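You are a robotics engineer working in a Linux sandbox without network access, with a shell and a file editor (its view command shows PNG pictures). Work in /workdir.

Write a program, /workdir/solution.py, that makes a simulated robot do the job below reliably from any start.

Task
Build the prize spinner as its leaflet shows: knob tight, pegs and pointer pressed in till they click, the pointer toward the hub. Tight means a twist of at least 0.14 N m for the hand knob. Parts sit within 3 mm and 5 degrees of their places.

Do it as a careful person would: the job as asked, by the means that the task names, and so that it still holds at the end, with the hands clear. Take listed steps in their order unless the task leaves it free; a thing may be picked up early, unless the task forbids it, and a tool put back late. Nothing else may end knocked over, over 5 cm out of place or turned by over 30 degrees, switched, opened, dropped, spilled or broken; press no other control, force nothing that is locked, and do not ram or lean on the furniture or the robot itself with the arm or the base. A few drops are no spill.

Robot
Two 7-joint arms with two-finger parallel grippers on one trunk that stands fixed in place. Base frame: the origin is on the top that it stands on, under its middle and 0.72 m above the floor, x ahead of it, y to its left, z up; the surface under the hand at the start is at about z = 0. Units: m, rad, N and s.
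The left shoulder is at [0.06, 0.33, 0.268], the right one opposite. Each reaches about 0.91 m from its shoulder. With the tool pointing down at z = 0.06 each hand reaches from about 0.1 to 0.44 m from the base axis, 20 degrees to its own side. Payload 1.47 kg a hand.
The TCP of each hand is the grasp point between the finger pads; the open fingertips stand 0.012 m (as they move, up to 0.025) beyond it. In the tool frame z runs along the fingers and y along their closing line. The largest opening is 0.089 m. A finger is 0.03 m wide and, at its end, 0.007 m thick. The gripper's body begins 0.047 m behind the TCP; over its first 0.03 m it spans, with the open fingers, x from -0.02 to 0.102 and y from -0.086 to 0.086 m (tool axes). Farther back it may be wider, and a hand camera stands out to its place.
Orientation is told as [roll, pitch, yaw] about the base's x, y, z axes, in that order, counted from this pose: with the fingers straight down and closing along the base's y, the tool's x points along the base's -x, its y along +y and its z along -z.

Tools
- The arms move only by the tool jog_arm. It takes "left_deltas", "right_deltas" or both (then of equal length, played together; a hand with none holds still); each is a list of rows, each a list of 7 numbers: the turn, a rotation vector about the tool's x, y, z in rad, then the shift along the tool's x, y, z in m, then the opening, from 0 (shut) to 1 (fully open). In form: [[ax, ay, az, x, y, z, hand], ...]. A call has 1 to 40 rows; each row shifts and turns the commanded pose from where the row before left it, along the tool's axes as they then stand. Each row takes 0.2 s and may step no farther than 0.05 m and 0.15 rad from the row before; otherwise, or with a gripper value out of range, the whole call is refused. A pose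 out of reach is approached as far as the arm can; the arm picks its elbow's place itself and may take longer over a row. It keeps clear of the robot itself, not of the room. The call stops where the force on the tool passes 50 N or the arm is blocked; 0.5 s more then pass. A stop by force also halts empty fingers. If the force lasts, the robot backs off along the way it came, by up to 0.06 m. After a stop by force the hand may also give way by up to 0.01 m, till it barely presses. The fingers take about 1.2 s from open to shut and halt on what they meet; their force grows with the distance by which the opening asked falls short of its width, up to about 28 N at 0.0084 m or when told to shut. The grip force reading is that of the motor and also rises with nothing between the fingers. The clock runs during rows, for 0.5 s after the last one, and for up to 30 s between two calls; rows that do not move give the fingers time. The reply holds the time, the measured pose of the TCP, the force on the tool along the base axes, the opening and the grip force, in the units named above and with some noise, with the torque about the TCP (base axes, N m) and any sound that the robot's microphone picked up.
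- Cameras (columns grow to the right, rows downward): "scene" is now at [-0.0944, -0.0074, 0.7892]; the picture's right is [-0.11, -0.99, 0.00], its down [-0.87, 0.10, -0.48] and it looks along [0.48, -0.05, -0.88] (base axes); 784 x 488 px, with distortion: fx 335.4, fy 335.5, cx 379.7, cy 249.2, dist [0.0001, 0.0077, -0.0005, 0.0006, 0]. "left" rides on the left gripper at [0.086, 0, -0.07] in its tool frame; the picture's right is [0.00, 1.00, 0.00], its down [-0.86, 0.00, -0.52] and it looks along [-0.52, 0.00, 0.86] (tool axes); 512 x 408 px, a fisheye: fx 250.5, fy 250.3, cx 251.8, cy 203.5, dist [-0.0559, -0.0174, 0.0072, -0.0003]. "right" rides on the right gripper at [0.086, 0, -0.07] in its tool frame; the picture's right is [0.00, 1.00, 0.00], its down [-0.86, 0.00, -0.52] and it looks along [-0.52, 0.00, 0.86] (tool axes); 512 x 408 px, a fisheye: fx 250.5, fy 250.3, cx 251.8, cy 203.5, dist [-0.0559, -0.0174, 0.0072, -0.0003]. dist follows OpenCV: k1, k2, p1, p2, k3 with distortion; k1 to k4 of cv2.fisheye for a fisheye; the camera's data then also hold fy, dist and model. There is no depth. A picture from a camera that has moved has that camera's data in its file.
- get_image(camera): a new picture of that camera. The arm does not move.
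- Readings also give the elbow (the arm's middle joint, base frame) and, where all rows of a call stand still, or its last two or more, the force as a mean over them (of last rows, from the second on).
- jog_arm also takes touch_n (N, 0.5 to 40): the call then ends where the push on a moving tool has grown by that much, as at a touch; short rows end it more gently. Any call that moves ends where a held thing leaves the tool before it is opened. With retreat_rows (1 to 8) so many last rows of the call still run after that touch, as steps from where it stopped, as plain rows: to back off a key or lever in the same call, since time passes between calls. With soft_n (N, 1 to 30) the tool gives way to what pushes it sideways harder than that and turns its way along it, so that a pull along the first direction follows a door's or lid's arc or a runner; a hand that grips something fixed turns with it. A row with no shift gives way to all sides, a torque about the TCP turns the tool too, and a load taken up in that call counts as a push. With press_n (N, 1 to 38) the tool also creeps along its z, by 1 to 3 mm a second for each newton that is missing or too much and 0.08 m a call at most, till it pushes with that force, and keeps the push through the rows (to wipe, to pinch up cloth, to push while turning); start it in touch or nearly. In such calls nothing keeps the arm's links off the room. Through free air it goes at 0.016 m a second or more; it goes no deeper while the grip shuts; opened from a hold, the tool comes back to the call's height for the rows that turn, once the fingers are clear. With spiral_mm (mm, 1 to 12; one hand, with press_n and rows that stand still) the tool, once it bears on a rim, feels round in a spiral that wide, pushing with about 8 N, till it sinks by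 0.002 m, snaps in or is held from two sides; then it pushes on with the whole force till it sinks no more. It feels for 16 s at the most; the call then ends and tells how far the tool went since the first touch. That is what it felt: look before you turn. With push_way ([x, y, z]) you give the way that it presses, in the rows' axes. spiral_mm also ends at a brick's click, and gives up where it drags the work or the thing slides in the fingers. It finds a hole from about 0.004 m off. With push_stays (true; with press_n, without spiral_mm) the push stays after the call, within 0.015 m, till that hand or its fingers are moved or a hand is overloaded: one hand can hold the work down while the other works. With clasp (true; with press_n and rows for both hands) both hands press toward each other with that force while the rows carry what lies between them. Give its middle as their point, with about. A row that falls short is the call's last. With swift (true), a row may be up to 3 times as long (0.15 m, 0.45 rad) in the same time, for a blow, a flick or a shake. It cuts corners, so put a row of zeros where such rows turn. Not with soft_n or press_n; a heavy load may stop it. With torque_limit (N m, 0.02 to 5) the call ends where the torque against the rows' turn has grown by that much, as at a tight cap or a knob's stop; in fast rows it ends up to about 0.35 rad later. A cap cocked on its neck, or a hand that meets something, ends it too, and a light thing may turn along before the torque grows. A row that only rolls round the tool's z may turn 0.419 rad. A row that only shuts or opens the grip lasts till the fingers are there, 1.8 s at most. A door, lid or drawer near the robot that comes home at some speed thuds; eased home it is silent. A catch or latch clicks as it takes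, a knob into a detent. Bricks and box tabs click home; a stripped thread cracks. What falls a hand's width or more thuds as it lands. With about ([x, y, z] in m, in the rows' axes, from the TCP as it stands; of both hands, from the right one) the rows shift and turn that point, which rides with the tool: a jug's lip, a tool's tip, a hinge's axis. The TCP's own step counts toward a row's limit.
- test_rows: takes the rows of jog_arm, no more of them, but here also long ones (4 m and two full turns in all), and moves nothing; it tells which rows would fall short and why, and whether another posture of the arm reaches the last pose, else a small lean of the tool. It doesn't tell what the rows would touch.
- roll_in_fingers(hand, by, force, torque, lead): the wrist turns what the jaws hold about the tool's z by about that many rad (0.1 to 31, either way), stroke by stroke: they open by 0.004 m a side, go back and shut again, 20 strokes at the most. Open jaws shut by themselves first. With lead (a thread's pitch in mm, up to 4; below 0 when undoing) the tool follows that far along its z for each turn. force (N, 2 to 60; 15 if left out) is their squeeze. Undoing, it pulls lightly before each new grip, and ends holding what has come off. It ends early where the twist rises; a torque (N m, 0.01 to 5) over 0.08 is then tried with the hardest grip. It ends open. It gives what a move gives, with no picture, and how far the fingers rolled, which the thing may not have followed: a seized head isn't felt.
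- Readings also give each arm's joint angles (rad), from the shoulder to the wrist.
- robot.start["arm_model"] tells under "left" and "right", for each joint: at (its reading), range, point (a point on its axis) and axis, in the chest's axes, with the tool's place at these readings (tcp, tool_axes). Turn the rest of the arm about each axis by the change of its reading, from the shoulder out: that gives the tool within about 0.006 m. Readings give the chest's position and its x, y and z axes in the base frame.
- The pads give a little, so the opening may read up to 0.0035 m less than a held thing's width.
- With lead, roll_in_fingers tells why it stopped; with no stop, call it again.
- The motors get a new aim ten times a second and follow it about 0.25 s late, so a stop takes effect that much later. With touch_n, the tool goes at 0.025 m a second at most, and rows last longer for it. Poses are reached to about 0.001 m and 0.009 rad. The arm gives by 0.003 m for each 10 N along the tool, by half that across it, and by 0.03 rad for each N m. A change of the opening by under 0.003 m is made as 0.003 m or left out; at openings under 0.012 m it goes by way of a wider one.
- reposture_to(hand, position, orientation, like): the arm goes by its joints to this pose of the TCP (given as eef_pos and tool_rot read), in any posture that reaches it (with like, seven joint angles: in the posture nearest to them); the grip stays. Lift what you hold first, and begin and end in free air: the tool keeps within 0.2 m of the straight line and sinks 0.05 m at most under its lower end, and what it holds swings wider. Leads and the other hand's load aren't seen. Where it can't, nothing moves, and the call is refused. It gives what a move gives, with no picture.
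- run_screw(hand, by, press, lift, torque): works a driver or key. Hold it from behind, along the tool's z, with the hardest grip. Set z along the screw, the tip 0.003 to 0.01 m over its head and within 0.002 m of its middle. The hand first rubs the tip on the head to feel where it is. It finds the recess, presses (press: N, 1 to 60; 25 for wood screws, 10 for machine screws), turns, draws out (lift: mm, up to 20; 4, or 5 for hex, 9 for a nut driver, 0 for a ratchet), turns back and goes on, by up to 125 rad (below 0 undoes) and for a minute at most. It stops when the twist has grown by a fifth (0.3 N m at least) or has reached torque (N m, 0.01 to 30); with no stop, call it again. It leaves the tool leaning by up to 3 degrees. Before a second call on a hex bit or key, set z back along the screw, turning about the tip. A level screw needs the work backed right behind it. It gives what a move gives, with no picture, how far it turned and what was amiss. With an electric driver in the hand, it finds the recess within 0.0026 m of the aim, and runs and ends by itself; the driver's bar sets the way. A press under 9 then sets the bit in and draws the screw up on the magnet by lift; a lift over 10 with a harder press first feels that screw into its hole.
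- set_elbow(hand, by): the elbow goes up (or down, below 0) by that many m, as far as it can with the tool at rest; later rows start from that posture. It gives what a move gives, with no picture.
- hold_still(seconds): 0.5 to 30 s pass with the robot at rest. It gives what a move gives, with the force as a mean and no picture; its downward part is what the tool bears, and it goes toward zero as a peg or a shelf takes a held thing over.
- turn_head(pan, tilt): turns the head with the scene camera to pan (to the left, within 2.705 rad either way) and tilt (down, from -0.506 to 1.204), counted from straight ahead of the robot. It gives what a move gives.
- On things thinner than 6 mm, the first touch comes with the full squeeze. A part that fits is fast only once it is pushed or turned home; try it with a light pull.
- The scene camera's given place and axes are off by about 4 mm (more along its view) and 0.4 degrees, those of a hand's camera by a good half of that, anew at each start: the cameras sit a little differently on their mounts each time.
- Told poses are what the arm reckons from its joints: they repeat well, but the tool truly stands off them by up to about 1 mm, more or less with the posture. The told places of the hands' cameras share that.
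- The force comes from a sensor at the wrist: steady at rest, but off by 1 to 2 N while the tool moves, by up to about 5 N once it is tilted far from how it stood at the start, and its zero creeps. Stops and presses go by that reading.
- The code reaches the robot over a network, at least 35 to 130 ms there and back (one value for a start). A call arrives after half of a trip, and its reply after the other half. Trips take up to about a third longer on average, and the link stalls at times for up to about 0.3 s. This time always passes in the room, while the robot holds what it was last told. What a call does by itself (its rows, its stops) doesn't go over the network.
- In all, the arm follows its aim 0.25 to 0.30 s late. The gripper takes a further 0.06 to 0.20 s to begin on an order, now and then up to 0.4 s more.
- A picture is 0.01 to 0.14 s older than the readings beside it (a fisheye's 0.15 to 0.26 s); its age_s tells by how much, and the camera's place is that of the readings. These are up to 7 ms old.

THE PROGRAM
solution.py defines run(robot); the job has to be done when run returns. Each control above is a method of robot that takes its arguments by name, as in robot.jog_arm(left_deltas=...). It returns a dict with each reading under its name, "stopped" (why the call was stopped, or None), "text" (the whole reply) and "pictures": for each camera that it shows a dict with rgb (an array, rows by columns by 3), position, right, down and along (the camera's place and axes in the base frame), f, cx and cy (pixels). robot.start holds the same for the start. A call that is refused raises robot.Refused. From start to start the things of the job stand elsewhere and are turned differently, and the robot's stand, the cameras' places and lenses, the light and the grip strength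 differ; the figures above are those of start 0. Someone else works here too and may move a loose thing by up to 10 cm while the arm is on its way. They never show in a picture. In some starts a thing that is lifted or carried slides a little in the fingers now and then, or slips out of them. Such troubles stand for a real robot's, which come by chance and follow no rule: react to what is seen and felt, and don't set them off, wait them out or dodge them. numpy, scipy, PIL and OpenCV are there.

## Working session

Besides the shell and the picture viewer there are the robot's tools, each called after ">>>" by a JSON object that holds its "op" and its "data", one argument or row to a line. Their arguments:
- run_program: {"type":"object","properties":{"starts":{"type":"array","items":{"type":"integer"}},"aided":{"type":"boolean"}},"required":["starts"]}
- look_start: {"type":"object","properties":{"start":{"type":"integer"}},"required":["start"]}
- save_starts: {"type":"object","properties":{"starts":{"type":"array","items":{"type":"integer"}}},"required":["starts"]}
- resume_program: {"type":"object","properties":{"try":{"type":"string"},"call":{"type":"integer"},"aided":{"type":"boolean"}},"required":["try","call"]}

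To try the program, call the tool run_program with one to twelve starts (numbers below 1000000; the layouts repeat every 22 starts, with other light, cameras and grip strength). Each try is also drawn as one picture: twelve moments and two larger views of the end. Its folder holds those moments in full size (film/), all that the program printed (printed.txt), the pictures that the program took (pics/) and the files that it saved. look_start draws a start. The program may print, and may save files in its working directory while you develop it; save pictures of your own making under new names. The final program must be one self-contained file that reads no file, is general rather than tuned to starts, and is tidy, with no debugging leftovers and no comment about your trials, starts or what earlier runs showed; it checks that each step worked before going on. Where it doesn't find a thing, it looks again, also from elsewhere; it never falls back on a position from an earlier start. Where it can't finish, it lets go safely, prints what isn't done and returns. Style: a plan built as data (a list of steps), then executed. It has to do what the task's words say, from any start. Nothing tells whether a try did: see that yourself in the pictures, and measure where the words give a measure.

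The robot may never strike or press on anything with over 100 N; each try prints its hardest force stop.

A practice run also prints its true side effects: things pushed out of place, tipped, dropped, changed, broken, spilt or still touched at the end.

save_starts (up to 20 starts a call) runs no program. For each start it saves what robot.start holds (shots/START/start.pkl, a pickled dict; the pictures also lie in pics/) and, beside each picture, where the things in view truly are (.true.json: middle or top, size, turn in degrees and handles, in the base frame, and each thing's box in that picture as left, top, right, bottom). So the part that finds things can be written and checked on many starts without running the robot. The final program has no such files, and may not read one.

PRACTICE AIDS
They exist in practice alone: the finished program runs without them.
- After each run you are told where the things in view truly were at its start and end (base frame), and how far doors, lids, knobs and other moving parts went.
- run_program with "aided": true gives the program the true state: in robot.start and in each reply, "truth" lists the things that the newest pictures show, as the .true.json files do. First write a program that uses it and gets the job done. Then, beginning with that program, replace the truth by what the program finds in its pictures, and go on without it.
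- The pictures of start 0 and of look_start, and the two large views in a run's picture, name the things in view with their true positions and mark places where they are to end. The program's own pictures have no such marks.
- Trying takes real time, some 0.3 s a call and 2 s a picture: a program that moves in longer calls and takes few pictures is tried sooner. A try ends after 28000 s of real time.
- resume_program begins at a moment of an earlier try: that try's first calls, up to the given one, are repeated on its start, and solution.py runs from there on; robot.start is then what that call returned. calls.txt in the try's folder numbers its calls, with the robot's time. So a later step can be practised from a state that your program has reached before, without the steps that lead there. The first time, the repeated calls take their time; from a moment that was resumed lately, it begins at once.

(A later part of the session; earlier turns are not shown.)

```bash
cd /workdir && sed -n 1,420p src/e_work.py
```

```text
# ------------------------------------------------------------------ the work

SEATS = {"collar": 0.0, "bearing": 0.014, "wheel": 0.023, "washer": 0.050, "knob": 0.055}    # over the deck
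AXLE_SHOULDER, AXLE_TIP = 0.0548, 0.062
AXLE = Shape([Prism(circle(3.85, 16), 0, 54.8, 1.5)])
LEAN = 0.2              # lets a hand work close to its shoulder
STATION = -1.5 * SECTOR     # where on the wheel, seen from the axle, the pegs are pressed in
ROCKING = 0.04          # the wheel tips by this angle under a peg that is pressed in
NUDGE = [1 * MM, 1 * MM, 0, 0, 0, 0]
TURNING = [0, 0, 0, 0, 0, 0.05]
SPINNING = [3 * MM, 3 * MM, 0.1 * MM, 0.002, 0.002, 0.1]
PLAY = {WHEEL: [2 * MM, 2 * MM, 0, 0.01, 0.01, 0.03], KNOB: [2 * MM, 0, 0, 0, 0, 0],     # how a part may sit in the fingers
        POINTER: [3 * MM, 1 * MM, 0, 0.01, 0.04, 0.05]}
OTHER_WIDTHS = {TOPPLED[PEG]: [0.03], TOPPLED[POINTER]: [0.016, 0.027, 0.033]}
FLANK = 0.2             # the turn that lays a flank of the pointer's head flat on a pad
HOLE = Shape([], [trace(circle(3.5, 24), 0)])
SOCKET_RIM = Shape([], [PLINTH.shape.marks])
TENON = Shape([Prism(rectangle(-5, 5, -5, 5), 0, 12.5, 1.5), Prism(rectangle(-7.8, 7.8, -7.8, 7.8), 12.5, 30, 2)],
              plain=POINTER.shape.solids[:2])
PEG_LENGTH, PEG_DEPTH, TENON_DEPTH = 0.030, 0.008, 0.012
FAR_LIMIT = 0.52        # the hands stay short of this, as the leaflets lean back from here
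PEG_TILT = 0.26         # a tilted peg dips into its hole from farther off
RIM_DEPTH = 3.0 * MM    # how far the rocking wheel's rim sinks under a peg
HOLDING = 0.36          # a peg stays put in the fingers up to this share of their squeeze
RECLINE, BOW = 1.05, 0.55   # how far a hand that rights a toppled part may lean from its camera and toward it
BOARD_MIDDLE = np.array([0.065, 0.05, 0])   # in the plinth's axes
BENCHES = {"left": Pose(np.array([0.035, 0.125, 0])).spun(math.pi / 2),     # free places in the board's axes,
           "right": Pose(np.array([0.06, -0.335, 0])).spun(-math.pi / 2)}   # turned toward their hand's side
TIGHT = 0.18            # N m, with a margin over what is asked


class Workshop:
    """What is known about the kit, and the skills that build it."""

    def __init__(self, robot):
        self.hands = {side: Hand(robot, side) for side in ("left", "right")}
        self.board = None
        self.plinth = None
        self.loose_wheel = None     # its pose while it waits on the board
        self.wheel = None           # its pose, once it is on the axle
        self.stack = []             # the parts on the axle
        self.pegged = set()         # the holes that hold a peg
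        self.proud = None           # the hole whose peg has not clicked yet
        self.pointer = None         # its pose, once it is in the socket
        self.sighted = {}           # where loose parts were last seen
        self.height_error = 0.0     # by how much the wheel seems too high
        self.peg_offsets = []       # how far beside its hole's seen place each peg went in
        self.failed_grasps = 0
        self.slid = np.zeros(3)     # how far the spinner has been slid out of the way

    # ---- looking

    def seat(self, part):
        return self.plinth.shifted(UP * SEATS[part.name])

    def peg_seat(self, hole):
        return self.wheel @ Pose(HOLES[hole] - UP * PEG_DEPTH)

    def built(self):
        """The shapes and poses of what has been fitted so far."""
        return ([(part.shape, self.wheel if part is WHEEL else self.seat(part)) for part in self.stack]
                + [(PEG.shape, self.peg_seat(hole)) for hole in self.pegged])

    def solids(self):
        """The shapes and poses of all that a loose part may lie on or against."""
        waiting = [] if BEARING in self.stack else [(WHEEL.shape, self.loose_wheel)]
        return [(FURNITURE, self.board), (PLINTH.shape, self.plinth), *waiting, *self.built()]

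    def tops(self):
        """The heights of the spinner's faces that a loose part may have come to rest on."""
        return [self.plinth.at[2]] + ([self.wheel.place(WHEEL.eye)[2]] if self.wheel else [])

    def bears(self, point, overhang):
        """Whether there is a floor at point for a loose part that may reach so far over its edge."""
        x, y, _ = self.plinth.inverse().place(point)
        off_plinth = max(-0.09 - x, x - 0.14, abs(y) - 0.09)
        off_wheel = math.hypot(x, y) - 0.095 if self.wheel else math.inf
        if point[2] > DECK + 0.015:
            return off_wheel < overhang
        if point[2] > RACK_TOP + 0.005:
            return off_plinth < overhang and off_wheel > -overhang
        if point[2] < BOARD / 2 and FURNITURE.holds(self.board.inverse().place(point), -5 * MM):
            return False
        return off_plinth > -overhang and point[0] < FAR_LIMIT + overhang

    def rests(self, part):
        return [*part.rests, *self.tops()] if part.small else part.rests

    def loose(self, view, part, middle, reach, rests=None):
        """The poses of the loose parts of this kind within reach of middle."""
        eye = view.camera.at
        seated = np.reshape([self.peg_seat(hole).place(PEG.middle) - eye for hole in self.pegged], (-1, 3))

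        def possible(point):
            in_line = np.linalg.norm(np.cross(seated, unit(point + UP * 0.01 - eye)), axis=1) < 0.7 * PEG.width
            return not part.small or (self.bears(point, part.fallen * part.height / 3) and not in_line.any())

        blinds = self.solids() if part.fallen else self.built()
        return find(view, part, middle, reach, blinds, rests or self.rests(part), possible)

    def spot(self, view, part, middle, reach, wary):
        """Pairs of a kind and a pose for such loose parts; toppled ones are looked for when wary, or if none stands."""
        standing = self.loose(view, part, middle, reach)
        fallen = []
        if part in TOPPLED and (wary or not standing):
            fallen = [pose for pose in self.loose(view, TOPPLED[part], middle, reach)
                      if all(np.linalg.norm(pose.place(part.middle) - other.place(part.middle)) > 0.02 for other in standing)]
        found = [(part, pose) for pose in standing] + [(TOPPLED[part], pose) for pose in fallen[:3]]
        return sorted(found, key=lambda pair: is_racked(*pair) and part is PEG)

    def lookout(self, hand, target, twist, height=0.2, lean=None):
        """A pose from which the hand's camera looks down on target."""
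        yaw = hand.outward(target) + twist
        at = level(target) + 0.03 * heading(yaw) + UP * height
        at[0] = np.clip(at[0], 0.27, FAR_LIMIT - 0.12)
        cramped = np.linalg.norm(level(at - hand.shoulder)) < 0.24
        return Pose(at, downward(yaw, LEAN * cramped * math.cos(twist) if lean is None else lean))

    def overlook(self, hand):
        """Goes to where the hand's camera sees the whole spinner."""
        hand.travel(self.lookout(hand, self.plinth.at, 0.7, 0.21), None if hand.load else FULL_WIDTH)

    def views(self, hand, around):
        """Yields a view of around, and then views of all the hand's side of the board."""
        for twist in (0.6, 2.4):
            for target in (around, *(np.array([0.33, y * hand.sign, 0.0]) for y in (0.37, 0.2, 0.03))):
                hand.travel(self.lookout(hand, target, twist), FULL_WIDTH)
                yield hand.look()

    def locate(self, hand, part, around):
        for view in self.views(hand, around):
            for pose in self.loose(view, part, view.camera.at, 0.22):
                return pose
        raise Trouble(f"the {part.name} is nowhere to be seen")

    def places(self, hand, part):
        """Yields where a loose part seems to be: the places noted earlier, then those that new views show."""
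        noted, lost = self.sighted.setdefault(part, []), hand.lost_at is not None
        hand.lost_at = hand.lost_at if lost else np.array([0.32, 0.28 * hand.sign, 0.0])
        while noted:
            yield noted.pop(0)
        for number, view in enumerate(self.views(hand, hand.lost_at)):
            # A peg that was lost is sought before another is taken from the rack.
            noted += [pose.at + level(pose.axes @ part.middle) for kind, pose in self.spot(view, part, view.camera.at, 0.22, lost)
                      if not (lost and number < 3 and part is PEG and is_racked(kind, pose))]
            while noted:
                yield noted.pop(0)

    def calibrate(self, hand, wheel):
        """Learns how the hand's camera sits, from four views of the wheel."""
        views = []
        for twist, lean in ((0.7, 0.3), (0.7, -0.2), (2.0, 0.0), (1.35, 0.0)):
            hand.travel(self.lookout(hand, wheel.at, twist, max(0.165, wheel.at[2] + 0.12), lean), FULL_WIDTH)
            views.append(hand.look())
        mount, wheel, miss = calibrate(views, WHEEL.shape, wheel)
        print("  calibrate", hand.side, mount[:3] / MM, np.degrees(mount[3:]), wheel.at / MM, np.degrees(wheel.tilt), miss)  #dbg
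        if miss > 0.6 or np.linalg.norm(mount[:3]) > 0.01:
            raise Trouble("the views of the wheel do not agree")
        hand.mount = mount
        return wheel

    def follow(self, hand, view):
        """Updates where the spinner stands from a view; tells by how much it had moved."""
        before, held = self.plinth, hand.shown_load(view)
        if self.wheel:
            blinds = held + [item for item in self.built() if item[0] is not WHEEL.shape]
            sighting = clearest(fit([view], WHEEL.shape, self.wheel.spun(angle), SPINNING, 5, blinds)
                                for angle in (0, -0.04, 0.04))
            if sighting.support < 0.7:
                sighting = settle_wheel(view, self.wheel, SPINNING, blinds)
            found = [sighting.pose] if sighting.support > 0.6 else find(view, WHEEL, before.at, 0.13, held, [self.wheel.at[2]])
            if not found:
                raise Trouble("the wheel is not to be seen on the axle")
            self.wheel = Pose(level(found[0].at) + UP * self.wheel.at[2]).spun(found[0].yaw)
            self.plinth = Pose(level(self.wheel.at) + UP * before.at[2], before.axes)
        else:
            sighting = fit([view], PLINTH.shape, before, ON_BOARD, 5, held + self.built())
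            found = [sighting.pose] if sighting.support > 0.55 else find(view, PLINTH, before.at, 0.13, held, [DECK])
            if not found:
                raise Trouble("the plinth is not to be seen")
            self.plinth = Pose(found[0].at).spun(found[0].yaw)
            self.plinth = fit([view], AXLE, self.plinth, [0.5 * MM, 0.5 * MM, 0, 0, 0, 0], 2, held + self.built()).pose
        print("   follow", found[0].at / MM, "yaw %.2f tilt %.2f sup %.2f" % (np.degrees(found[0].yaw), np.degrees(found[0].tilt), sighting.support), sighting.count)  #dbg
        return np.linalg.norm(level(self.plinth.at - before.at))

    def survey(self, hand):
        """Sees afresh where the spinner stands, which holes hold a peg, and whether the pointer stands in its socket."""
        self.overlook(hand)
        view = hand.look()
        self.follow(hand, view)
        if self.wheel:
            held = hand.shown_load(view)
            self.plinth = clearest(fit([view], PLINTH.shape, self.plinth.spun(angle), TURNING, 5, held + self.built())
                                   for angle in np.radians(np.arange(-45, 46, 3))).pose
            blinds = held + [(part.shape, self.seat(part)) for part in self.stack if part is not WHEEL]
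            for hole in range(len(HOLES)):
                empty = fit([view], HOLE, Pose(self.wheel.place(HOLES[hole])), NUDGE, 2, blinds).support
                taken = fit([view], PEG.shape, self.peg_seat(hole), NUDGE, 2, blinds).support
                print("   survey", hole, hole in self.pegged, "%.2f %.2f" % (empty, taken))  #dbg
                if empty > 0.8 and taken < 0.5:
                    self.pegged.discard(hole)
                elif taken > 0.8 and empty < 0.8 and hole not in self.pegged:
                    self.pegged.add(hole)
                    self.proud = hole
            self.proud = self.proud if self.proud in self.pegged else None
            print("   plinth yaw %.2f" % np.degrees(self.plinth.yaw))  #dbg
        if self.pointer:
            seat = self.plinth @ Pose(SOCKET - UP * TENON_DEPTH)
            sighting = fit([view], POINTER.shape, seat, np.add(NUDGE, TURNING), 3, [(PLINTH.shape, self.plinth), *self.built()])
            print("  pointer", (sighting.pose.at - self.pointer.at) / MM, sighting.support, sighting.count)  #dbg
            self.pointer, hand.lost_at = (sighting.pose, None) if sighting.support > 0.5 else (None, seat.at)

    def check_hold(self, hand, view, lifted=True):
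        """Updates how the held part sits in the fingers."""
        part, hold = hand.load.part, hand.load.hold
        before = view.tool @ hold.shifted(Y * (np.median(hand.middles or [0.0]) - hold.at[1]))
        spread = np.array(PLAY.get(part, [2 * MM, 0, 0, 0, 0.02, 0]))
        sighting = clearest(fit([view], part.shape, before, spread, reach) for reach in (3, 8))
        # A part that has slid down in the fingers shows as if it had come toward the camera.
        toward_camera = (sighting.pose.place(part.eye) - before.place(part.eye)) @ view.tool.axes[:, 0]
        if lifted and (toward_camera > (1.3 if part is PEG else 0.7) * MM or sighting.support < 0.5):
            print("   slid?", toward_camera / MM, sighting.support)  #dbg
            spread[[0, 2]] = 0.3 * MM, 5 * MM
            slid = clearest(fit([view], part.shape, before.shifted(UP * -drop * MM), spread, 5) for drop in (2, 5, 8))
            sighting = slid if slid.support > sighting.support - 0.1 else sighting
        change = before.inverse() @ sighting.pose  #dbg
        print("   hold", part.name, (sighting.pose.at - before.at) @ view.tool.axes / MM, np.degrees(turn_vector(change.axes)), "sup %.2f" % sighting.support, sighting.count, "tw %.2f" % (toward_camera / MM))  #dbg
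        if sighting.support < 0.4:
            raise Trouble(f"the {part.name} does not sit right in the fingers")
        hand.load.hold = view.tool.inverse() @ sighting.pose

    # ---- picking up and putting back

    def grasps(self, hand, part, pose):
        """The tool's poses and openings for taking the part at pose, the handiest first."""
        cramped = np.linalg.norm(level(pose.at - hand.shoulder)) < 0.23
        twists = (0.6, 2.7, 0.95, 3.05, 2.35, 3.4) if cramped else (0.6, 1.65, 2.7, 0.95, 2.0, 3.05, 1.3, 2.35, 3.4)
        attitudes = [(hand.outward(pose.at) + twist, math.copysign(LEAN, math.cos(twist)) if cramped else LEAN * (part is PEG))
                     for twist in twists]
        if part is POINTER:
            attitudes = [(pose.yaw + math.pi + FLANK, 0.0), (pose.yaw + math.pi - FLANK, 0.0)]
        elif part is WASHER and abs(pose.at[2] - RAILS) < 3 * MM:
            attitudes.insert(0, (self.plinth.yaw + math.pi, 0.0))
        for aside, margin in ((0, 0.026), (0, 0.01), (0.007, 0.01), (-0.007, 0.01)):
            for yaw, lean in attitudes:
                axes = downward(yaw, lean)
                height = max(part.grip_height, 1 * MM + FINGER_WIDTH / 2 * abs(math.sin(lean))) + 5 * MM
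                at = UP * height - axes[:, 2] * (FINGERTIP - 5 * MM) + aside * heading(yaw)
                yield Pose(pose.at + at, axes), part.width + margin

    def toppled_grasps(self, hand, part, pose):
        """The tool's poses and openings that bring the fingertips level with a toppled part's waist, the handiest first."""
        bench, plumb = self.bench(hand), abs(pose.axes[2, 2]) > 0.9
        way = bench.yaw if plumb else bearing(pose.axes[:, 2])
        waist, across = pose.place(UP * part.grip_height), heading(way + math.pi / 2)
        reach = (pose.place(part.shape.rims) - waist) @ across
        waist, span = waist + across * (reach.min() + reach.max()) / 2, np.ptp(reach)
        laid_out = np.linalg.norm(level(waist - bench.at)) < 0.03 and abs(wrap(way - bench.yaw)) < 0.35
        if laid_out and pose.tilt > RECLINE / 2 and not part.flat:
            yield Pose(waist, downward(way, RECLINE)) @ Pose(np.array([FINGER_WIDTH / 2, 0, -FINGERTIP])), span + 0.016
        choices = [(waist, way + angle, aside, span + (0.01 if aside else 0.016))
                   for angle in np.radians(np.arange(180, -180, -30 if plumb else -180)) for aside in (0, 0.009, -0.009)]
        if part is TOPPLED[PEG] and not plumb:
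            choices += [(pose.place(UP * PEG_LENGTH / 2), way + quarter, aside, PEG_LENGTH + 0.012)
                        for quarter in (math.pi / 2, -math.pi / 2) for aside in (0, 0.011, -0.011)]
        for point, yaw, aside, opening in choices:
            if abs(wrap(yaw - hand.outward(point))) > 0.5:
                yield Pose(point + UP * FINGERTIP + aside * heading(yaw), downward(yaw)), opening

    def choose_grasp(self, hand, part, pose, obstacles):
        """The handiest grasp that the hand comes down to freely, if any; after a failed grasp, the next one."""
        def is_free(tool, opening, things):
            points = tool.place(hand_points(opening))
            return (points @ [1, 0, -0.25]).max() < FAR_LIMIT and not any(
                shape.hides(place.inverse().place(points), place.inverse().place(pose.at + UP * 10), 2 * MM).any()
                for shape, place in things)

        grasps = (self.toppled_grasps if part.fallen else self.grasps)(hand, part, pose)
        free = [grasp for grasp in grasps if is_free(*grasp, obstacles)]
        free = [grasp for grasp in free if is_free(*grasp, [(FURNITURE, self.board.shifted(UP * -3 * MM))])] or free
        print("   grasp: %d free" % len(free), self.failed_grasps)  #dbg
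        return free[self.failed_grasps % len(free)] if free else None

    def hover(self, hand, part, pose, neighbours):
        """Goes over the part with a grasp that is free, and gives that; else it tries to make room."""
        choice = self.choose_grasp(hand, part, pose, [(PLINTH.shape, self.plinth), *self.built(), *neighbours])
        if choice:
            grasp, opening = choice
            jut = pose.place(part.shape.rims)[:, 2].max() - pose.place(UP * part.grip_height)[2]
            hand.travel(grasp.shifted(UP * (jut + 0.02)), opening)
            return grasp
        beside = self.wheel and self.plinth.inverse().place(pose.at)[1] < -0.09
        if beside and not self.slid.any() and self.choose_grasp(hand, part, pose, neighbours):
            self.slide_spinner(hand, 0.06 * self.plinth.axes[:, 1])
        return None

    def measure(self, far, near, part, pose):
        """The pose of a part as two views show it, given its pose in the far one; None if they disagree."""
        second = self.loose(near, part, pose.at + level(pose.axes @ part.middle), 0.02)
        if part.fallen:
            return measure_toppled([far, near], part, [pose, (second or [pose])[0]], self.solids())
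        if second and part.small:
            foot = crossing([far, near], [pose.place(part.eye), second[0].place(part.eye)]) - part.eye
            print("   foot", foot / MM)  #dbg
            misses = abs(np.array(self.rests(part)) + self.height_error - foot[2])
            misses[0] -= 2 * MM
            second = self.loose(near, part, foot, 0.008, [self.rests(part)[misses.argmin()]]) if misses.min() < 6 * MM else []
        return Pose(second[0].at).spun(second[0].yaw) if second else None

    def approach(self, hand, part, place):
        """Measures a sighted part from two sides, and stops over it; gives its kind, its pose and the grasp, if it is there."""
        hand.travel(self.lookout(hand, place, 1.5, 0.18), part.width + 0.026)
        far = hand.look()
        for kind in [part, TOPPLED[part]] if part in TOPPLED else [part]:
            for pose in self.loose(far, kind, place, 0.025)[:1]:
                middle = pose.place(kind.middle)
                neighbours = [(other.shape, there) for other in (PEG, POINTER, KNOB, COLLAR, BEARING)
                              for there in self.loose(far, other, middle, 0.07)
                              if np.linalg.norm(level(there.at - middle)) > 0.01 + kind.fallen * kind.height / 3]
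                pose = self.hover(hand, kind, pose, neighbours) and self.measure(far, hand.look(), kind, pose)
                grasp = pose and self.hover(hand, kind, pose, neighbours)
                if grasp:
                    on_board = not kind.fallen and pose.at[2] < self.tops()[0] - MM
                    return kind, pose.shifted(UP * self.height_error * on_board), grasp
        return None

    def reach_down(self, hand, part, grasp):
        """Goes down to the grasp, and around a toppled part as much deeper as it can; tells whether it got there."""
        if not part.fallen:
            return hand.feel_to(grasp, 6) or hand.tool.at[2] < grasp.at[2] + 1.5 * MM
        if not hand.feel_to(grasp.shifted(UP * -9 * MM), 3):
            hand.ease(1 * MM)
        return hand.tool.at[2] < grasp.at[2]

    def take(self, hand, part, pose, grasp):
        """Grips the part and lifts it; tells whether the hand has it."""
        opening = hand.opening
        if self.reach_down(hand, part, grasp):
            hand.tare()
            hand.grip(0.0)
            print("  gripped", hand.width, (hand.tool.at - grasp.at) / MM)  #dbg
            if any(-4 * MM < hand.width - width < 2.5 * MM for width in (part.width, *OTHER_WIDTHS.get(part, ()))):
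                view = hand.look()
                pose = pose.spun(wrap(tool_yaw(view.tool) - pose.yaw) * (part.round and not part.fallen))
                hold = view.tool.inverse() @ pose
                hand.load, hand.lost_at = Load(part, hold.shifted(-Y * hold.place(part.middle)[1]), pose), None
                print("   centred by", hold.at[1] / MM)  #dbg
                if not part.fallen and part not in (PEG, POINTER):
                    self.check_hold(hand, view, lifted=False)
                # What seems to lie about, or to stand on the wheel, may be something fixed.
                if (part.fallen or pose.at[2] > self.tops()[0] + 0.01) and hand.tug(5 * MM):
                    hand.release()
                    self.survey(hand)
        if not hand.load:
            hand.grip(opening)
        hand.rise()
        return bool(hand.load)

    def fetch(self, hand, part):
        """Takes up a loose part as it stands or lies."""
        for place in self.places(hand, part):
            try:
                found = self.approach(hand, part, place)
                if found and self.take(hand, *found):
                    return
            finally:
                self.failed_grasps = 0 if hand.load else self.failed_grasps + 1
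        raise Trouble(f"no {part.name} could be found and picked up")

    def bench(self, hand):
        return self.board @ BENCHES[hand.side]

    def lay_out(self, hand):
        """Sets a toppled part on the bench: upright if the wrist can right it, else so that a next grasp can."""
        part, hold, bench = hand.load.part, hand.load.hold, self.bench(hand)
        lean = np.clip(math.atan2(hold.axes[0, 2], -hold.axes[2, 2]), -BOW, RECLINE)
        home = part.resting(bench.at, downward(bench.yaw + math.pi * (lean < 0), lean) @ hold.axes)
        reclined = hand.tool.tilt < math.pi - RECLINE / 2
        if home.tilt > (1.1 if part.flat else 0.05) and not reclined:
            axes = turn(UP * (bench.yaw - bearing(hand.carried.axes[:, 2]))) @ hand.carried.axes
            within_reach = 0.6 < hand.twist(hand.holding_at(Pose(bench.at, axes))) < 5.6
            home = part.resting(bench.at, axes if within_reach else turn(UP * math.pi) @ axes)
        print("   lay out: lean %.2f tilt %.2f" % (lean, home.tilt), reclined)  #dbg
        hand.load.home = home
        self.put_back(hand)

    def pick(self, hand, part):
        """Takes up a loose part, unless the hand holds it already.  One that has toppled is stood up first."""
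        for _ in range(7):
            if not hand.load:
                self.fetch(hand, part)
            if hand.load.part is part:
                return
            self.lay_out(hand)
            hand.lost_at = self.bench(hand).at
            self.sighted[part] = [hand.lost_at]
        raise Trouble(f"the {part.name} does not stay upright")

    def put_back(self, hand):
        """Sets down what the hand holds at its home, and clears the hand away."""
        if hand.load:
            part, home = hand.load.part, hand.load.home
            hand.travel(hand.holding_at(home.shifted(UP * 0.02)))
            if is_racked(part, home.shifted(UP * -self.height_error)):
                hand.tap_in(home.shifted(UP * (RACK_TOP - RACK)), 3 * MM)
            depth = (6 if part.fallen else 2) * MM
            hand.feel_to(hand.aim.shifted(UP * (home.at[2] - hand.carried.at[2] - depth)), 2.5)
            print("   put back", (hand.carried.at - home.at) / MM, hand.stopped)  #dbg
            hand.release(0.006)
        hand.rise()

    def slide_spinner(self, hand, by):
        """Slides the whole spinner over the board, holding it by the wheel's hub."""
        self.survey(hand)
        hub = Pose(self.wheel.at + UP * (WHEEL.grip_height + 2 * MM + FINGERTIP), downward(self.plinth.yaw + 2.4))
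        hand.travel(hub.shifted(UP * 0.04), WHEEL.width + 0.02)
        if not hand.feel_to(hub, 5):
            raise Trouble("the fingers met the knob")
```

```bash
cd /workdir && sed -n 420,830p src/e_work.py
```

```text
            raise Trouble("the fingers met the knob")
        hand.grip(0.0)
        hand.feel_to(hub.shifted(by), 25)
        print("  slide", hand.stopped, (hand.tool.at - hub.at) / MM, hand.force, hand.width)  #dbg
        hand.ease()
        hand.grip(WHEEL.width + 0.02)
        moved = level(hand.tool.at - hub.at)
        self.wheel, self.plinth, self.slid = self.wheel.shifted(moved), self.plinth.shifted(moved), self.slid + moved
        self.survey(hand)

    def park(self, hand):
        hand.travel(self.lookout(hand, np.array([0.3, 0.28 * hand.sign, 0.0]), 0.7, 0.22))

    # ---- the steps

    def prepare_left(self, hand):
        self.loose_wheel = self.calibrate(hand, self.locate(hand, WHEEL, np.array([0.35, 0.25, 0.0])))
        self.sighted[WHEEL] = [self.loose_wheel.at]

    def find_plinth(self, hand):
        self.plinth = self.locate(hand, PLINTH, np.array([0.31, -0.04, 0.0]))
        self.board = Pose(level(self.plinth.place(BOARD_MIDDLE)) + UP * BOARD).spun(self.plinth.yaw)

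    def prepare_right(self, hand):
        self.park(self.hands["left"])
        wheel = self.calibrate(hand, self.wheel)
        self.wheel = Pose(wheel.at).spun(wheel.yaw)
        self.plinth = Pose(wheel.at - UP * SEATS["wheel"], self.plinth.axes)
        self.height_error = self.plinth.at[2] - DECK

    def over_axle(self, hand, height):
        """The held part's pose on the axle's line, at that height over the deck."""
        upright = Pose(self.plinth.at + UP * height)
        if hand.load.part is WHEEL:
            pose = upright.spun(self.plinth.yaw)
            if 0.6 < hand.twist(hand.holding_at(pose)) < 3.5:
                return pose
        return upright.spun(hand.outward(upright.at) + 1.35 - tool_yaw(hand.holding_at(upright)))

    def line_up(self, hand):
        """Brings the held part just over the axle's tip."""
        for _ in range(3):
            tool = hand.holding_at(self.over_axle(hand, AXLE_TIP + 0.015))
            if hand.load.part is WHEEL:
                hand.travel(tool.shifted(Y * 0.13 + UP * 0.04))
                view, known = hand.look(), self.plinth
                if self.follow(hand, view) < 2.5 * MM:
                    self.plinth = known
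                self.check_hold(hand, view)
                hand.travel(hand.holding_at(self.over_axle(hand, AXLE_TIP + 0.015)))
                break
            hand.travel(tool)
            view = hand.look()
            self.check_hold(hand, view)
            if self.follow(hand, view) < 5 * MM:
                break
        hand.move(hand.holding_at(self.over_axle(hand, AXLE_TIP + 2 * MM)), 0.01)

    def thread(self, hand, part):
        """Slides a ring or the wheel down the axle."""
        if part not in self.stack:
            self.pick(hand, part)
            self.line_up(hand)
            if not (hand.feel_to(hand.holding_at(self.over_axle(hand, AXLE_SHOULDER + 2 * MM)), 4)
                    and hand.tap_in(self.over_axle(hand, AXLE_SHOULDER), 3 * MM)):
                hand.move(hand.tool.shifted(UP * 0.012))
                raise Trouble(f"the {part.name} did not slide onto the axle")
            seat = self.seat(part).at[2] + 1.5 * MM
            for _ in range(4):
                hand.feel_to(hand.aim.shifted(UP * (seat - hand.carried.at[2])), 4)
                print("  lowered to", (hand.carried.at - self.plinth.at) / MM, hand.force)  #dbg
                if hand.carried.at[2] < seat + 2.5 * MM:
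                    break
            pose = hand.carried
            hand.ease()
            hand.release()
            hand.rise()
            if part is WHEEL:
                self.wheel = self.seat(WHEEL).spun(pose.yaw - self.plinth.yaw)
            self.stack.append(part)
        self.check_seated(hand, part)

    def looks_seated(self, hand, part):
        view = hand.look()
        self.follow(hand, view)
        if part is WHEEL:
            sighting = fit([view], part.shape, self.wheel, FREE)
        else:
            blinds = [(PLINTH.shape, self.plinth)]
            sighting = fit([view], part.shape, self.seat(part), [0.2 * MM, 0.2 * MM, 3 * MM, 0, 0, 0], 3, blinds)
        print("  seated", part.name, (sighting.pose.at - self.seat(part).at) / MM, sighting.support)  #dbg
        return sighting.support > 0.35 and sighting.pose.at[2] < self.seat(part).at[2] + 3 * MM

    def check_seated(self, hand, part):
        if not self.looks_seated(hand, part):
            self.overlook(hand)
            if not self.looks_seated(hand, part):
                self.stack.remove(part)
                self.wheel, hand.lost_at = None if part is WHEEL else self.wheel, self.plinth.at
                raise Trouble(f"the {part.name} is not in its place")

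    def start_thread(self, hand, part):
        """Turns the knob onto the thread until it holds against a light pull."""
        self.pick(hand, part)
        self.line_up(hand)
        hand.tare()
        if hand.feel_to(hand.aim.shifted(UP * -0.008), 2.5):
            raise Trouble("the knob missed the axle")
        print("  knob touch", (hand.carried.at - self.plinth.at) / MM, hand.force)  #dbg
        hand.jog([hand.aim.spun(-0.1 * n) for n in range(1, 8)], press_n=4)
        print("  knob start", (hand.carried.at - self.plinth.at) / MM, hand.force, hand.torque)  #dbg
        if not hand.tug(4 * MM):
            self.put_back(hand)
            raise Trouble("the knob has not caught the thread")
        hand.release(0.008)
        self.stack.append(part)

    def screw_on(self, hand, part):
        """Starts the knob on the thread and turns it tight."""
        if part not in self.stack:
            self.start_thread(hand, part)
        on_axle = level(self.plinth.at)
        for _ in range(6):
            height = min(hand.tool.at[2], self.seat(part).at[2] + 0.006 + part.grip_height + FINGERTIP)
            hand.travel(Pose(on_axle + UP * height, downward(hand.outward(on_axle) + 0.8)), part.width + 0.008)
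            hand.roll(by=25, force=15, torque=0.2, lead=1.0)
            print("  rolled", (hand.tool.at - self.plinth.at) / MM, hand.stopped, hand.force, hand.twist(hand.tool))  #dbg
            if hand.stopped:
                break
        hand.grip(0.0)
        idle = hand.torque[2]
        for _ in range(8):
            hand.jog([hand.aim.spun(-0.01)])
            twist = hand.torque[2] - idle
            print("  twist", twist, np.degrees(tool_yaw(hand.tool)), idle)  #dbg
            if twist > TIGHT:
                break
        hand.ease()
        hand.grip(part.width + 0.012)
        if twist <= TIGHT:
            raise Trouble("the knob is not tight yet")
        hand.rise()
        self.check_seated(hand, part)

    def hole_bearing(self, hole):
        """How far the hole lies anticlockwise from the station."""
        return wrap(self.wheel.yaw + bearing(HOLES[hole]) - self.plinth.yaw - STATION)

    def empty_holes(self):
        return [hole for hole in range(len(HOLES)) if hole not in self.pegged]

    def station_hole(self):
        return min(self.empty_holes(), key=lambda hole: abs(self.hole_bearing(hole)))

    def over_hole(self, hand, point, tilt=ROCKING):
        """The tool's pose that holds the peg's end at point, its top tilted outward, with the camera outside."""
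        outward = bearing(point - self.wheel.at)
        upright = Pose(point).spun(outward + math.pi - tool_yaw(hand.holding_at(Pose(point))))
        return hand.holding_at(Pose(point, turn(tilt * np.cross(UP, heading(outward))) @ upright.axes))

    def aim_peg(self, hand):
        """Holds the peg over the next hole and sees both in one picture; gives the hole and its mouth."""
        for _ in range(3):
            if abs(self.hole_bearing(self.station_hole())) > 0.6 * SECTOR:
                self.put_back(hand)
                raise Trouble("the wheel has spun on")
            mouth = self.wheel.place(HOLES[self.station_hole()])
            hand.travel(self.over_hole(hand, mouth + UP * 0.023))
            view = hand.look()
            self.check_hold(hand, view)
            self.follow(hand, view)
            hole = self.station_hole()
            rim = fit([view], HOLE, Pose(self.wheel.place(HOLES[hole])), NUDGE, 3, hand.shown_load(view))
            print("   rim", (rim.pose.at - self.wheel.place(HOLES[hole])) @ view.tool.axes / MM, "sup %.2f" % rim.support, rim.count)  #dbg
            if rim.support > 0.7 and rim.count >= 14 and np.linalg.norm(rim.pose.at - mouth) < 0.012:
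                return hole, rim.pose.at
        raise Trouble("the next hole is not to be seen")

    def enter_hole(self, hand, mouth, attempt):
        """Slides the tilted peg across the hole, rights it and pushes lightly; tells whether it sank in."""
        outward = unit(level(mouth - self.wheel.at))
        along = np.cross(UP, outward)
        side, radial, _ = sunflower(attempt)
        target = mouth + along * (side + sum(self.peg_offsets) / (len(self.peg_offsets) + 0.5)) + outward * radial / 2

        def pose(tilt, out, height):
            return self.over_hole(hand, target + (outward * out + UP * height) * MM, tilt)

        hand.move(pose(PEG_TILT, -1.5, 3), 0.01)
        hand.tare()
        hand.jog([pose(PEG_TILT, -1.5, height) for height in (1.5, 0, -1.2)])
        offset = (hand.carried.at - mouth) @ along
        hand.jog([pose(PEG_TILT, out, -2) for out in (-1.5, -0.9, -0.3, 0.3, 0.9, 0.9)]
                 + [pose(*row) for row in np.linspace([PEG_TILT, 0.9, -2], [ROCKING, 0.2, -3.6], 6)[1:]])
        print("  try %d aim %.2f at %.2f out %.2f F %.1f" % (attempt, (target - mouth) @ along / MM, offset / MM, (hand.carried.at - mouth) @ outward / MM, hand.pressure))  #dbg
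        depths, forces = [mouth[2] - hand.carried.at[2]], [hand.pressure]
        firm, softness = max(2.5, forces[0]), 0.0
        steps = hand.push(hand.load.hold.at, target + outward * 0.2 * MM, 1 * MM)
        while firm < 5 and forces[-1] < min(firm + 4.5, 8) and depths[-1] < RIM_DEPTH + PEG_DEPTH:
            depths.append(mouth[2] - next(steps))
            forces.append(max(hand.pressure, forces[-1]))
            if forces[-1] > firm + 2:
                softness = (depths[-1] - np.interp(firm, forces, depths)) / (forces[-1] - firm)
                if softness < 0.08 * MM:
                    break
        print("   slope %.2f" % (softness / MM))  #dbg
        if softness > 0.18 * MM or hand.clicked:
            self.peg_offsets.append(offset)
            return True
        slid = np.interp(firm, forces, depths) - RIM_DEPTH - 0.08 * MM * (firm - 2.5)
        if abs(slid) > 0.8 * MM:
            print("   slid", slid / MM)  #dbg
            hand.load.hold = hand.load.hold.nudged(np.r_[UP * 0.7 * slid, 0, 0, 0])
        return firm >= 5 and hand.tug(depths[-1] + 4 * MM)

    def wedge_peg(self, hand, mouth, wrings):
        """Pushes the peg on as hard as the fingers can hold it."""
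        line = mouth - 0.5 * MM * unit(level(mouth - self.wheel.at))
        for height in hand.push(hand.load.hold.at, line, 1.4 * MM):
            if hand.pressure > HOLDING * hand.squeeze and not hand.clicked:
                hand.wring()
                wrings -= 1
            if hand.clicked or not wrings or height < mouth[2] - RIM_DEPTH - PEG_DEPTH - MM:
                return

    def set_peg(self, hand):
        """Leaves the held peg standing fast in the next hole, between the loosened fingers."""
        for attempt in range(16):
            if hand.load.hold.at[2] < FINGERTIP + PEG.grip_height - 4 * MM:
                self.put_back(hand)
                self.pick(hand, PEG)
            hole, mouth = self.aim_peg(hand)
            if self.enter_hole(hand, mouth, attempt):
                self.wedge_peg(hand, mouth, 3)
                if hand.clicked:
                    break
                if hand.tug(0.011):
                    self.wedge_peg(hand, mouth, 1)
                    break
            else:
                hand.ease(0.01)
        else:
            raise Trouble("the peg does not find its hole")
        self.pegged.add(hole)
        self.proud = None if hand.clicked else hole
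        self.wheel = self.wheel.spun(wrap(bearing(hand.carried.at - self.wheel.at) - bearing(self.peg_seat(hole).at - self.wheel.at)))
        hand.ease(2.5 * MM)
        hand.release(1.5 * MM)

    def press_home(self, hand, part, seat, proud):
        """Presses with the shut fingers on the top of a part that stands proud of its seat, until it clicks."""
        top = seat.at + UP * (part.height + proud)
        over = Pose(top + UP * (FINGERTIP + 8 * MM), downward(tool_yaw(hand.tool)))
        hand.grip(hand.width + 0.01)
        hand.move(hand.aim.shifted(UP * max(0.0, over.at[2] + 4 * MM - hand.aim.at[2])), 0.01)
        hand.travel(over, 0.0)
        hand.grip(0.0)
        hand.move(over.shifted(UP * -7 * MM))
        hand.tare()
        for height in hand.push(UP * FINGERTIP, top, 1.6 * MM):
            if hand.clicked or hand.pressure > 28 or hand.drag > 7 or height < top[2] - 0.014:
                break
        home = hand.clicked or (hand.pressure > 28 and hand.drag < 7 and height < top[2] - proud + 1 * MM)
        hand.ease(0.012)
        if not home:
            raise Trouble(f"the {part.name} did not click")

    def fit_peg(self, hand, part, number):
        """Presses a peg into the next hole until it clicks."""
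        while len(self.pegged) < number or self.proud is not None:
            if self.proud is None:
                if not hand.load and hand.lost_at is None:
                    self.turn_wheel(hand)
                self.pick(hand, PEG)
                self.set_peg(hand)
            else:
                self.press_home(hand, part, self.peg_seat(self.proud), 6 * MM)
                self.proud = None

    def check_pegs(self, hand):
        """Makes sure that every hole holds a peg."""
        self.survey(hand)
        self.fit_peg(hand, PEG, len(HOLES))
        self.turn_wheel(hand)

    def turn_wheel(self, hand):
        """Turns the wheel by its pegs until an empty hole is at the station, or else until it stands as it was put on."""
        for _ in range(10):
            if self.empty_holes():
                angle = min((SECTOR / 2 - self.hole_bearing(hole)) % (2 * math.pi) for hole in self.empty_holes()) - SECTOR / 2
            else:
                angle = wrap(self.plinth.yaw - self.wheel.yaw)
            if abs(angle) < (SECTOR / 2 if self.empty_holes() else 0.05):
                return
            angle = np.clip(angle, -SECTOR, 1.25 * SECTOR)
            hole = min(self.pegged, key=lambda hole: abs(self.hole_bearing(hole) + angle / 2 - SECTOR / 2))
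            self.straddle(hand, hole)
            self.crank(hand, angle)
            self.follow(hand, hand.look())
        raise Trouble("the wheel does not stay where it is turned")

    def straddle(self, hand, hole):
        """Takes a seated peg loosely between the fingers."""
        def around_peg():
            seat = self.peg_seat(hole).at
            return Pose(seat + UP * (PEG.grip_height + 2 * MM + FINGERTIP), downward(bearing(seat - self.wheel.at) + math.pi))

        astray = hand.tool.place(UP * FINGERTIP) - around_peg().place(UP * FINGERTIP)
        if np.linalg.norm(level(astray)) > 6 * MM or astray[2] > 4 * MM:
            for _ in range(3):
                over = around_peg().shifted(UP * 0.024)
                hand.travel(over, PEG.width + 0.02)
                self.follow(hand, hand.look())
                if np.linalg.norm(level(around_peg().at - over.at)) < 3 * MM:
                    break
            if not hand.feel_to(around_peg(), 4):
                raise Trouble("the fingers met the peg")
            hand.grip(PEG.width + 1.5 * MM)

    def crank(self, hand, angle):
        """Turns the wheel by the peg that stands loosely between the fingers."""
        axle = Pose(self.wheel.at)
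        arm = axle.inverse() @ hand.aim
        count = max(1, math.ceil(abs(angle) / 0.07))
        shares = 0.5 - 0.5 * np.cos(np.linspace(0, math.pi, count + 1)[1:])
        hand.jog([axle.spun(angle * share) @ arm for share in shares])
        self.wheel = self.wheel.spun(angle)
        hand.grip(PEG.width + 0.014)
        hand.rise()

    def gauge_pointer(self, hand):
        """Learns how far the held pointer reaches down, by a touch on the deck beside its socket."""
        beside = Pose(SOCKET - 0.02 * Y)
        hand.travel(hand.holding_at(self.plinth @ beside.shifted(UP * 0.075)))
        self.follow(hand, hand.look())
        hand.travel(hand.holding_at(self.plinth @ beside.shifted(UP * 0.075)))
        hand.move(hand.aim.shifted(UP * -0.06), 0.02)
        if hand.feel_to(hand.aim.shifted(UP * -0.025), 2.5):
            raise Trouble("the pointer did not meet the deck")
        print("  gauge", (hand.carried.at[2] - self.plinth.at[2]) / MM)  #dbg
        hand.load.hold = hand.tool.inverse() @ hand.carried.shifted(UP * (self.plinth.at[2] - hand.carried.at[2]))
        hand.ease(0.012)

    def check_pointer_hold(self, hand, view):
        """Updates how the pointer is turned and tipped in the fingers, and where its tenon is."""
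        head = view.tool @ hand.load.hold @ Pose(POINTER.eye)
        guesses = [head.spun(angle).nudged(np.r_[0, 0, 0, Y * pitch]) @ Pose(-POINTER.eye)
                   for angle in (0, -FLANK, FLANK) for pitch in (0, -0.08, 0.08)]
        whole = clearest(fit([view], POINTER.shape, guess, PLAY[POINTER], reach) for guess in guesses for reach in (3, 8))
        tenon = fit([view], TENON, whole.pose, NUDGE, 3)
        change = (view.tool @ hand.load.hold).inverse() @ whole.pose  #dbg
        print("   hold pointer", change.at / MM, np.degrees(turn_vector(change.axes)), "sup %.2f" % whole.support, "tenon", (tenon.pose.at - whole.pose.at) / MM, "%.2f" % tenon.support)  #dbg
        if whole.support < 0.4:
            raise Trouble("the pointer does not sit right in the fingers")
        hand.load.hold = view.tool.inverse() @ (tenon if tenon.support > 0.5 else whole).pose

    def set_pointer(self, hand):
        """Leaves the held pointer standing in its socket."""
        self.gauge_pointer(hand)
        hand.move(hand.holding_at(self.plinth @ Pose(SOCKET + UP * 0.025)), 0.02)
        view = hand.look()
        self.check_pointer_hold(hand, view)
        blinds = self.built() + hand.shown_load(view)
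        plinth = fit([view], PLINTH.shape, self.plinth, np.add(NUDGE, TURNING), 8, blinds).pose
        socket = fit([view], SOCKET_RIM, plinth, NUDGE, 3, blinds)
        print("  socket", socket.pose.at / MM, np.degrees(socket.pose.yaw), socket.support, socket.count)  #dbg
        if socket.support < 0.6:
            raise Trouble("the socket is not to be seen")
        mouth = socket.pose @ Pose(SOCKET)
        if not hand.feel_to(hand.holding_at(mouth.shifted(UP * 3 * MM)), 4) or not hand.tap_in(mouth, 3 * MM):
            raise Trouble("the pointer missed its socket")
        for height in hand.push(hand.load.hold.at, hand.carried.at, 1.6 * MM):
            if hand.pressure > 5 or height < mouth.at[2] - TENON_DEPTH - 5 * MM:
                break
        if height > mouth.at[2] - TENON_DEPTH / 2:
            hand.ease(0.012)
            raise Trouble("the pointer sticks in its socket")
        self.pointer = mouth.shifted(UP * -TENON_DEPTH)
        hand.ease()
        hand.release(2 * MM)

    def fit_pointer(self, hand, part):
        """Presses the pointer into its socket, its tip toward the hub."""
        if not self.pointer:
            self.pick(hand, part)
            self.set_pointer(hand)
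        self.press_home(hand, part, self.pointer, 2 * MM)

    def slide_back(self, hand):
        """Brings the spinner back to its place if it was slid out of the way."""
        if np.linalg.norm(self.slid) > 0.01:
            self.slide_spinner(hand, -self.slid)

    def inspect(self, hand):
        """Looks the finished spinner over."""
        self.survey(hand)
        if self.empty_holes() or not self.pointer:
            raise Trouble("a peg or the pointer is not to be seen in its place")

    def recover(self, hand):
        """Frees the hand after a trouble and looks at the spinner again."""
        if not hand.load and hand.opening < 0.06:
            hand.grip(hand.width + 0.008)
        self.sighted.clear()
        hand.rise()
        if self.plinth and hand.mount.any():
            self.survey(hand)
```

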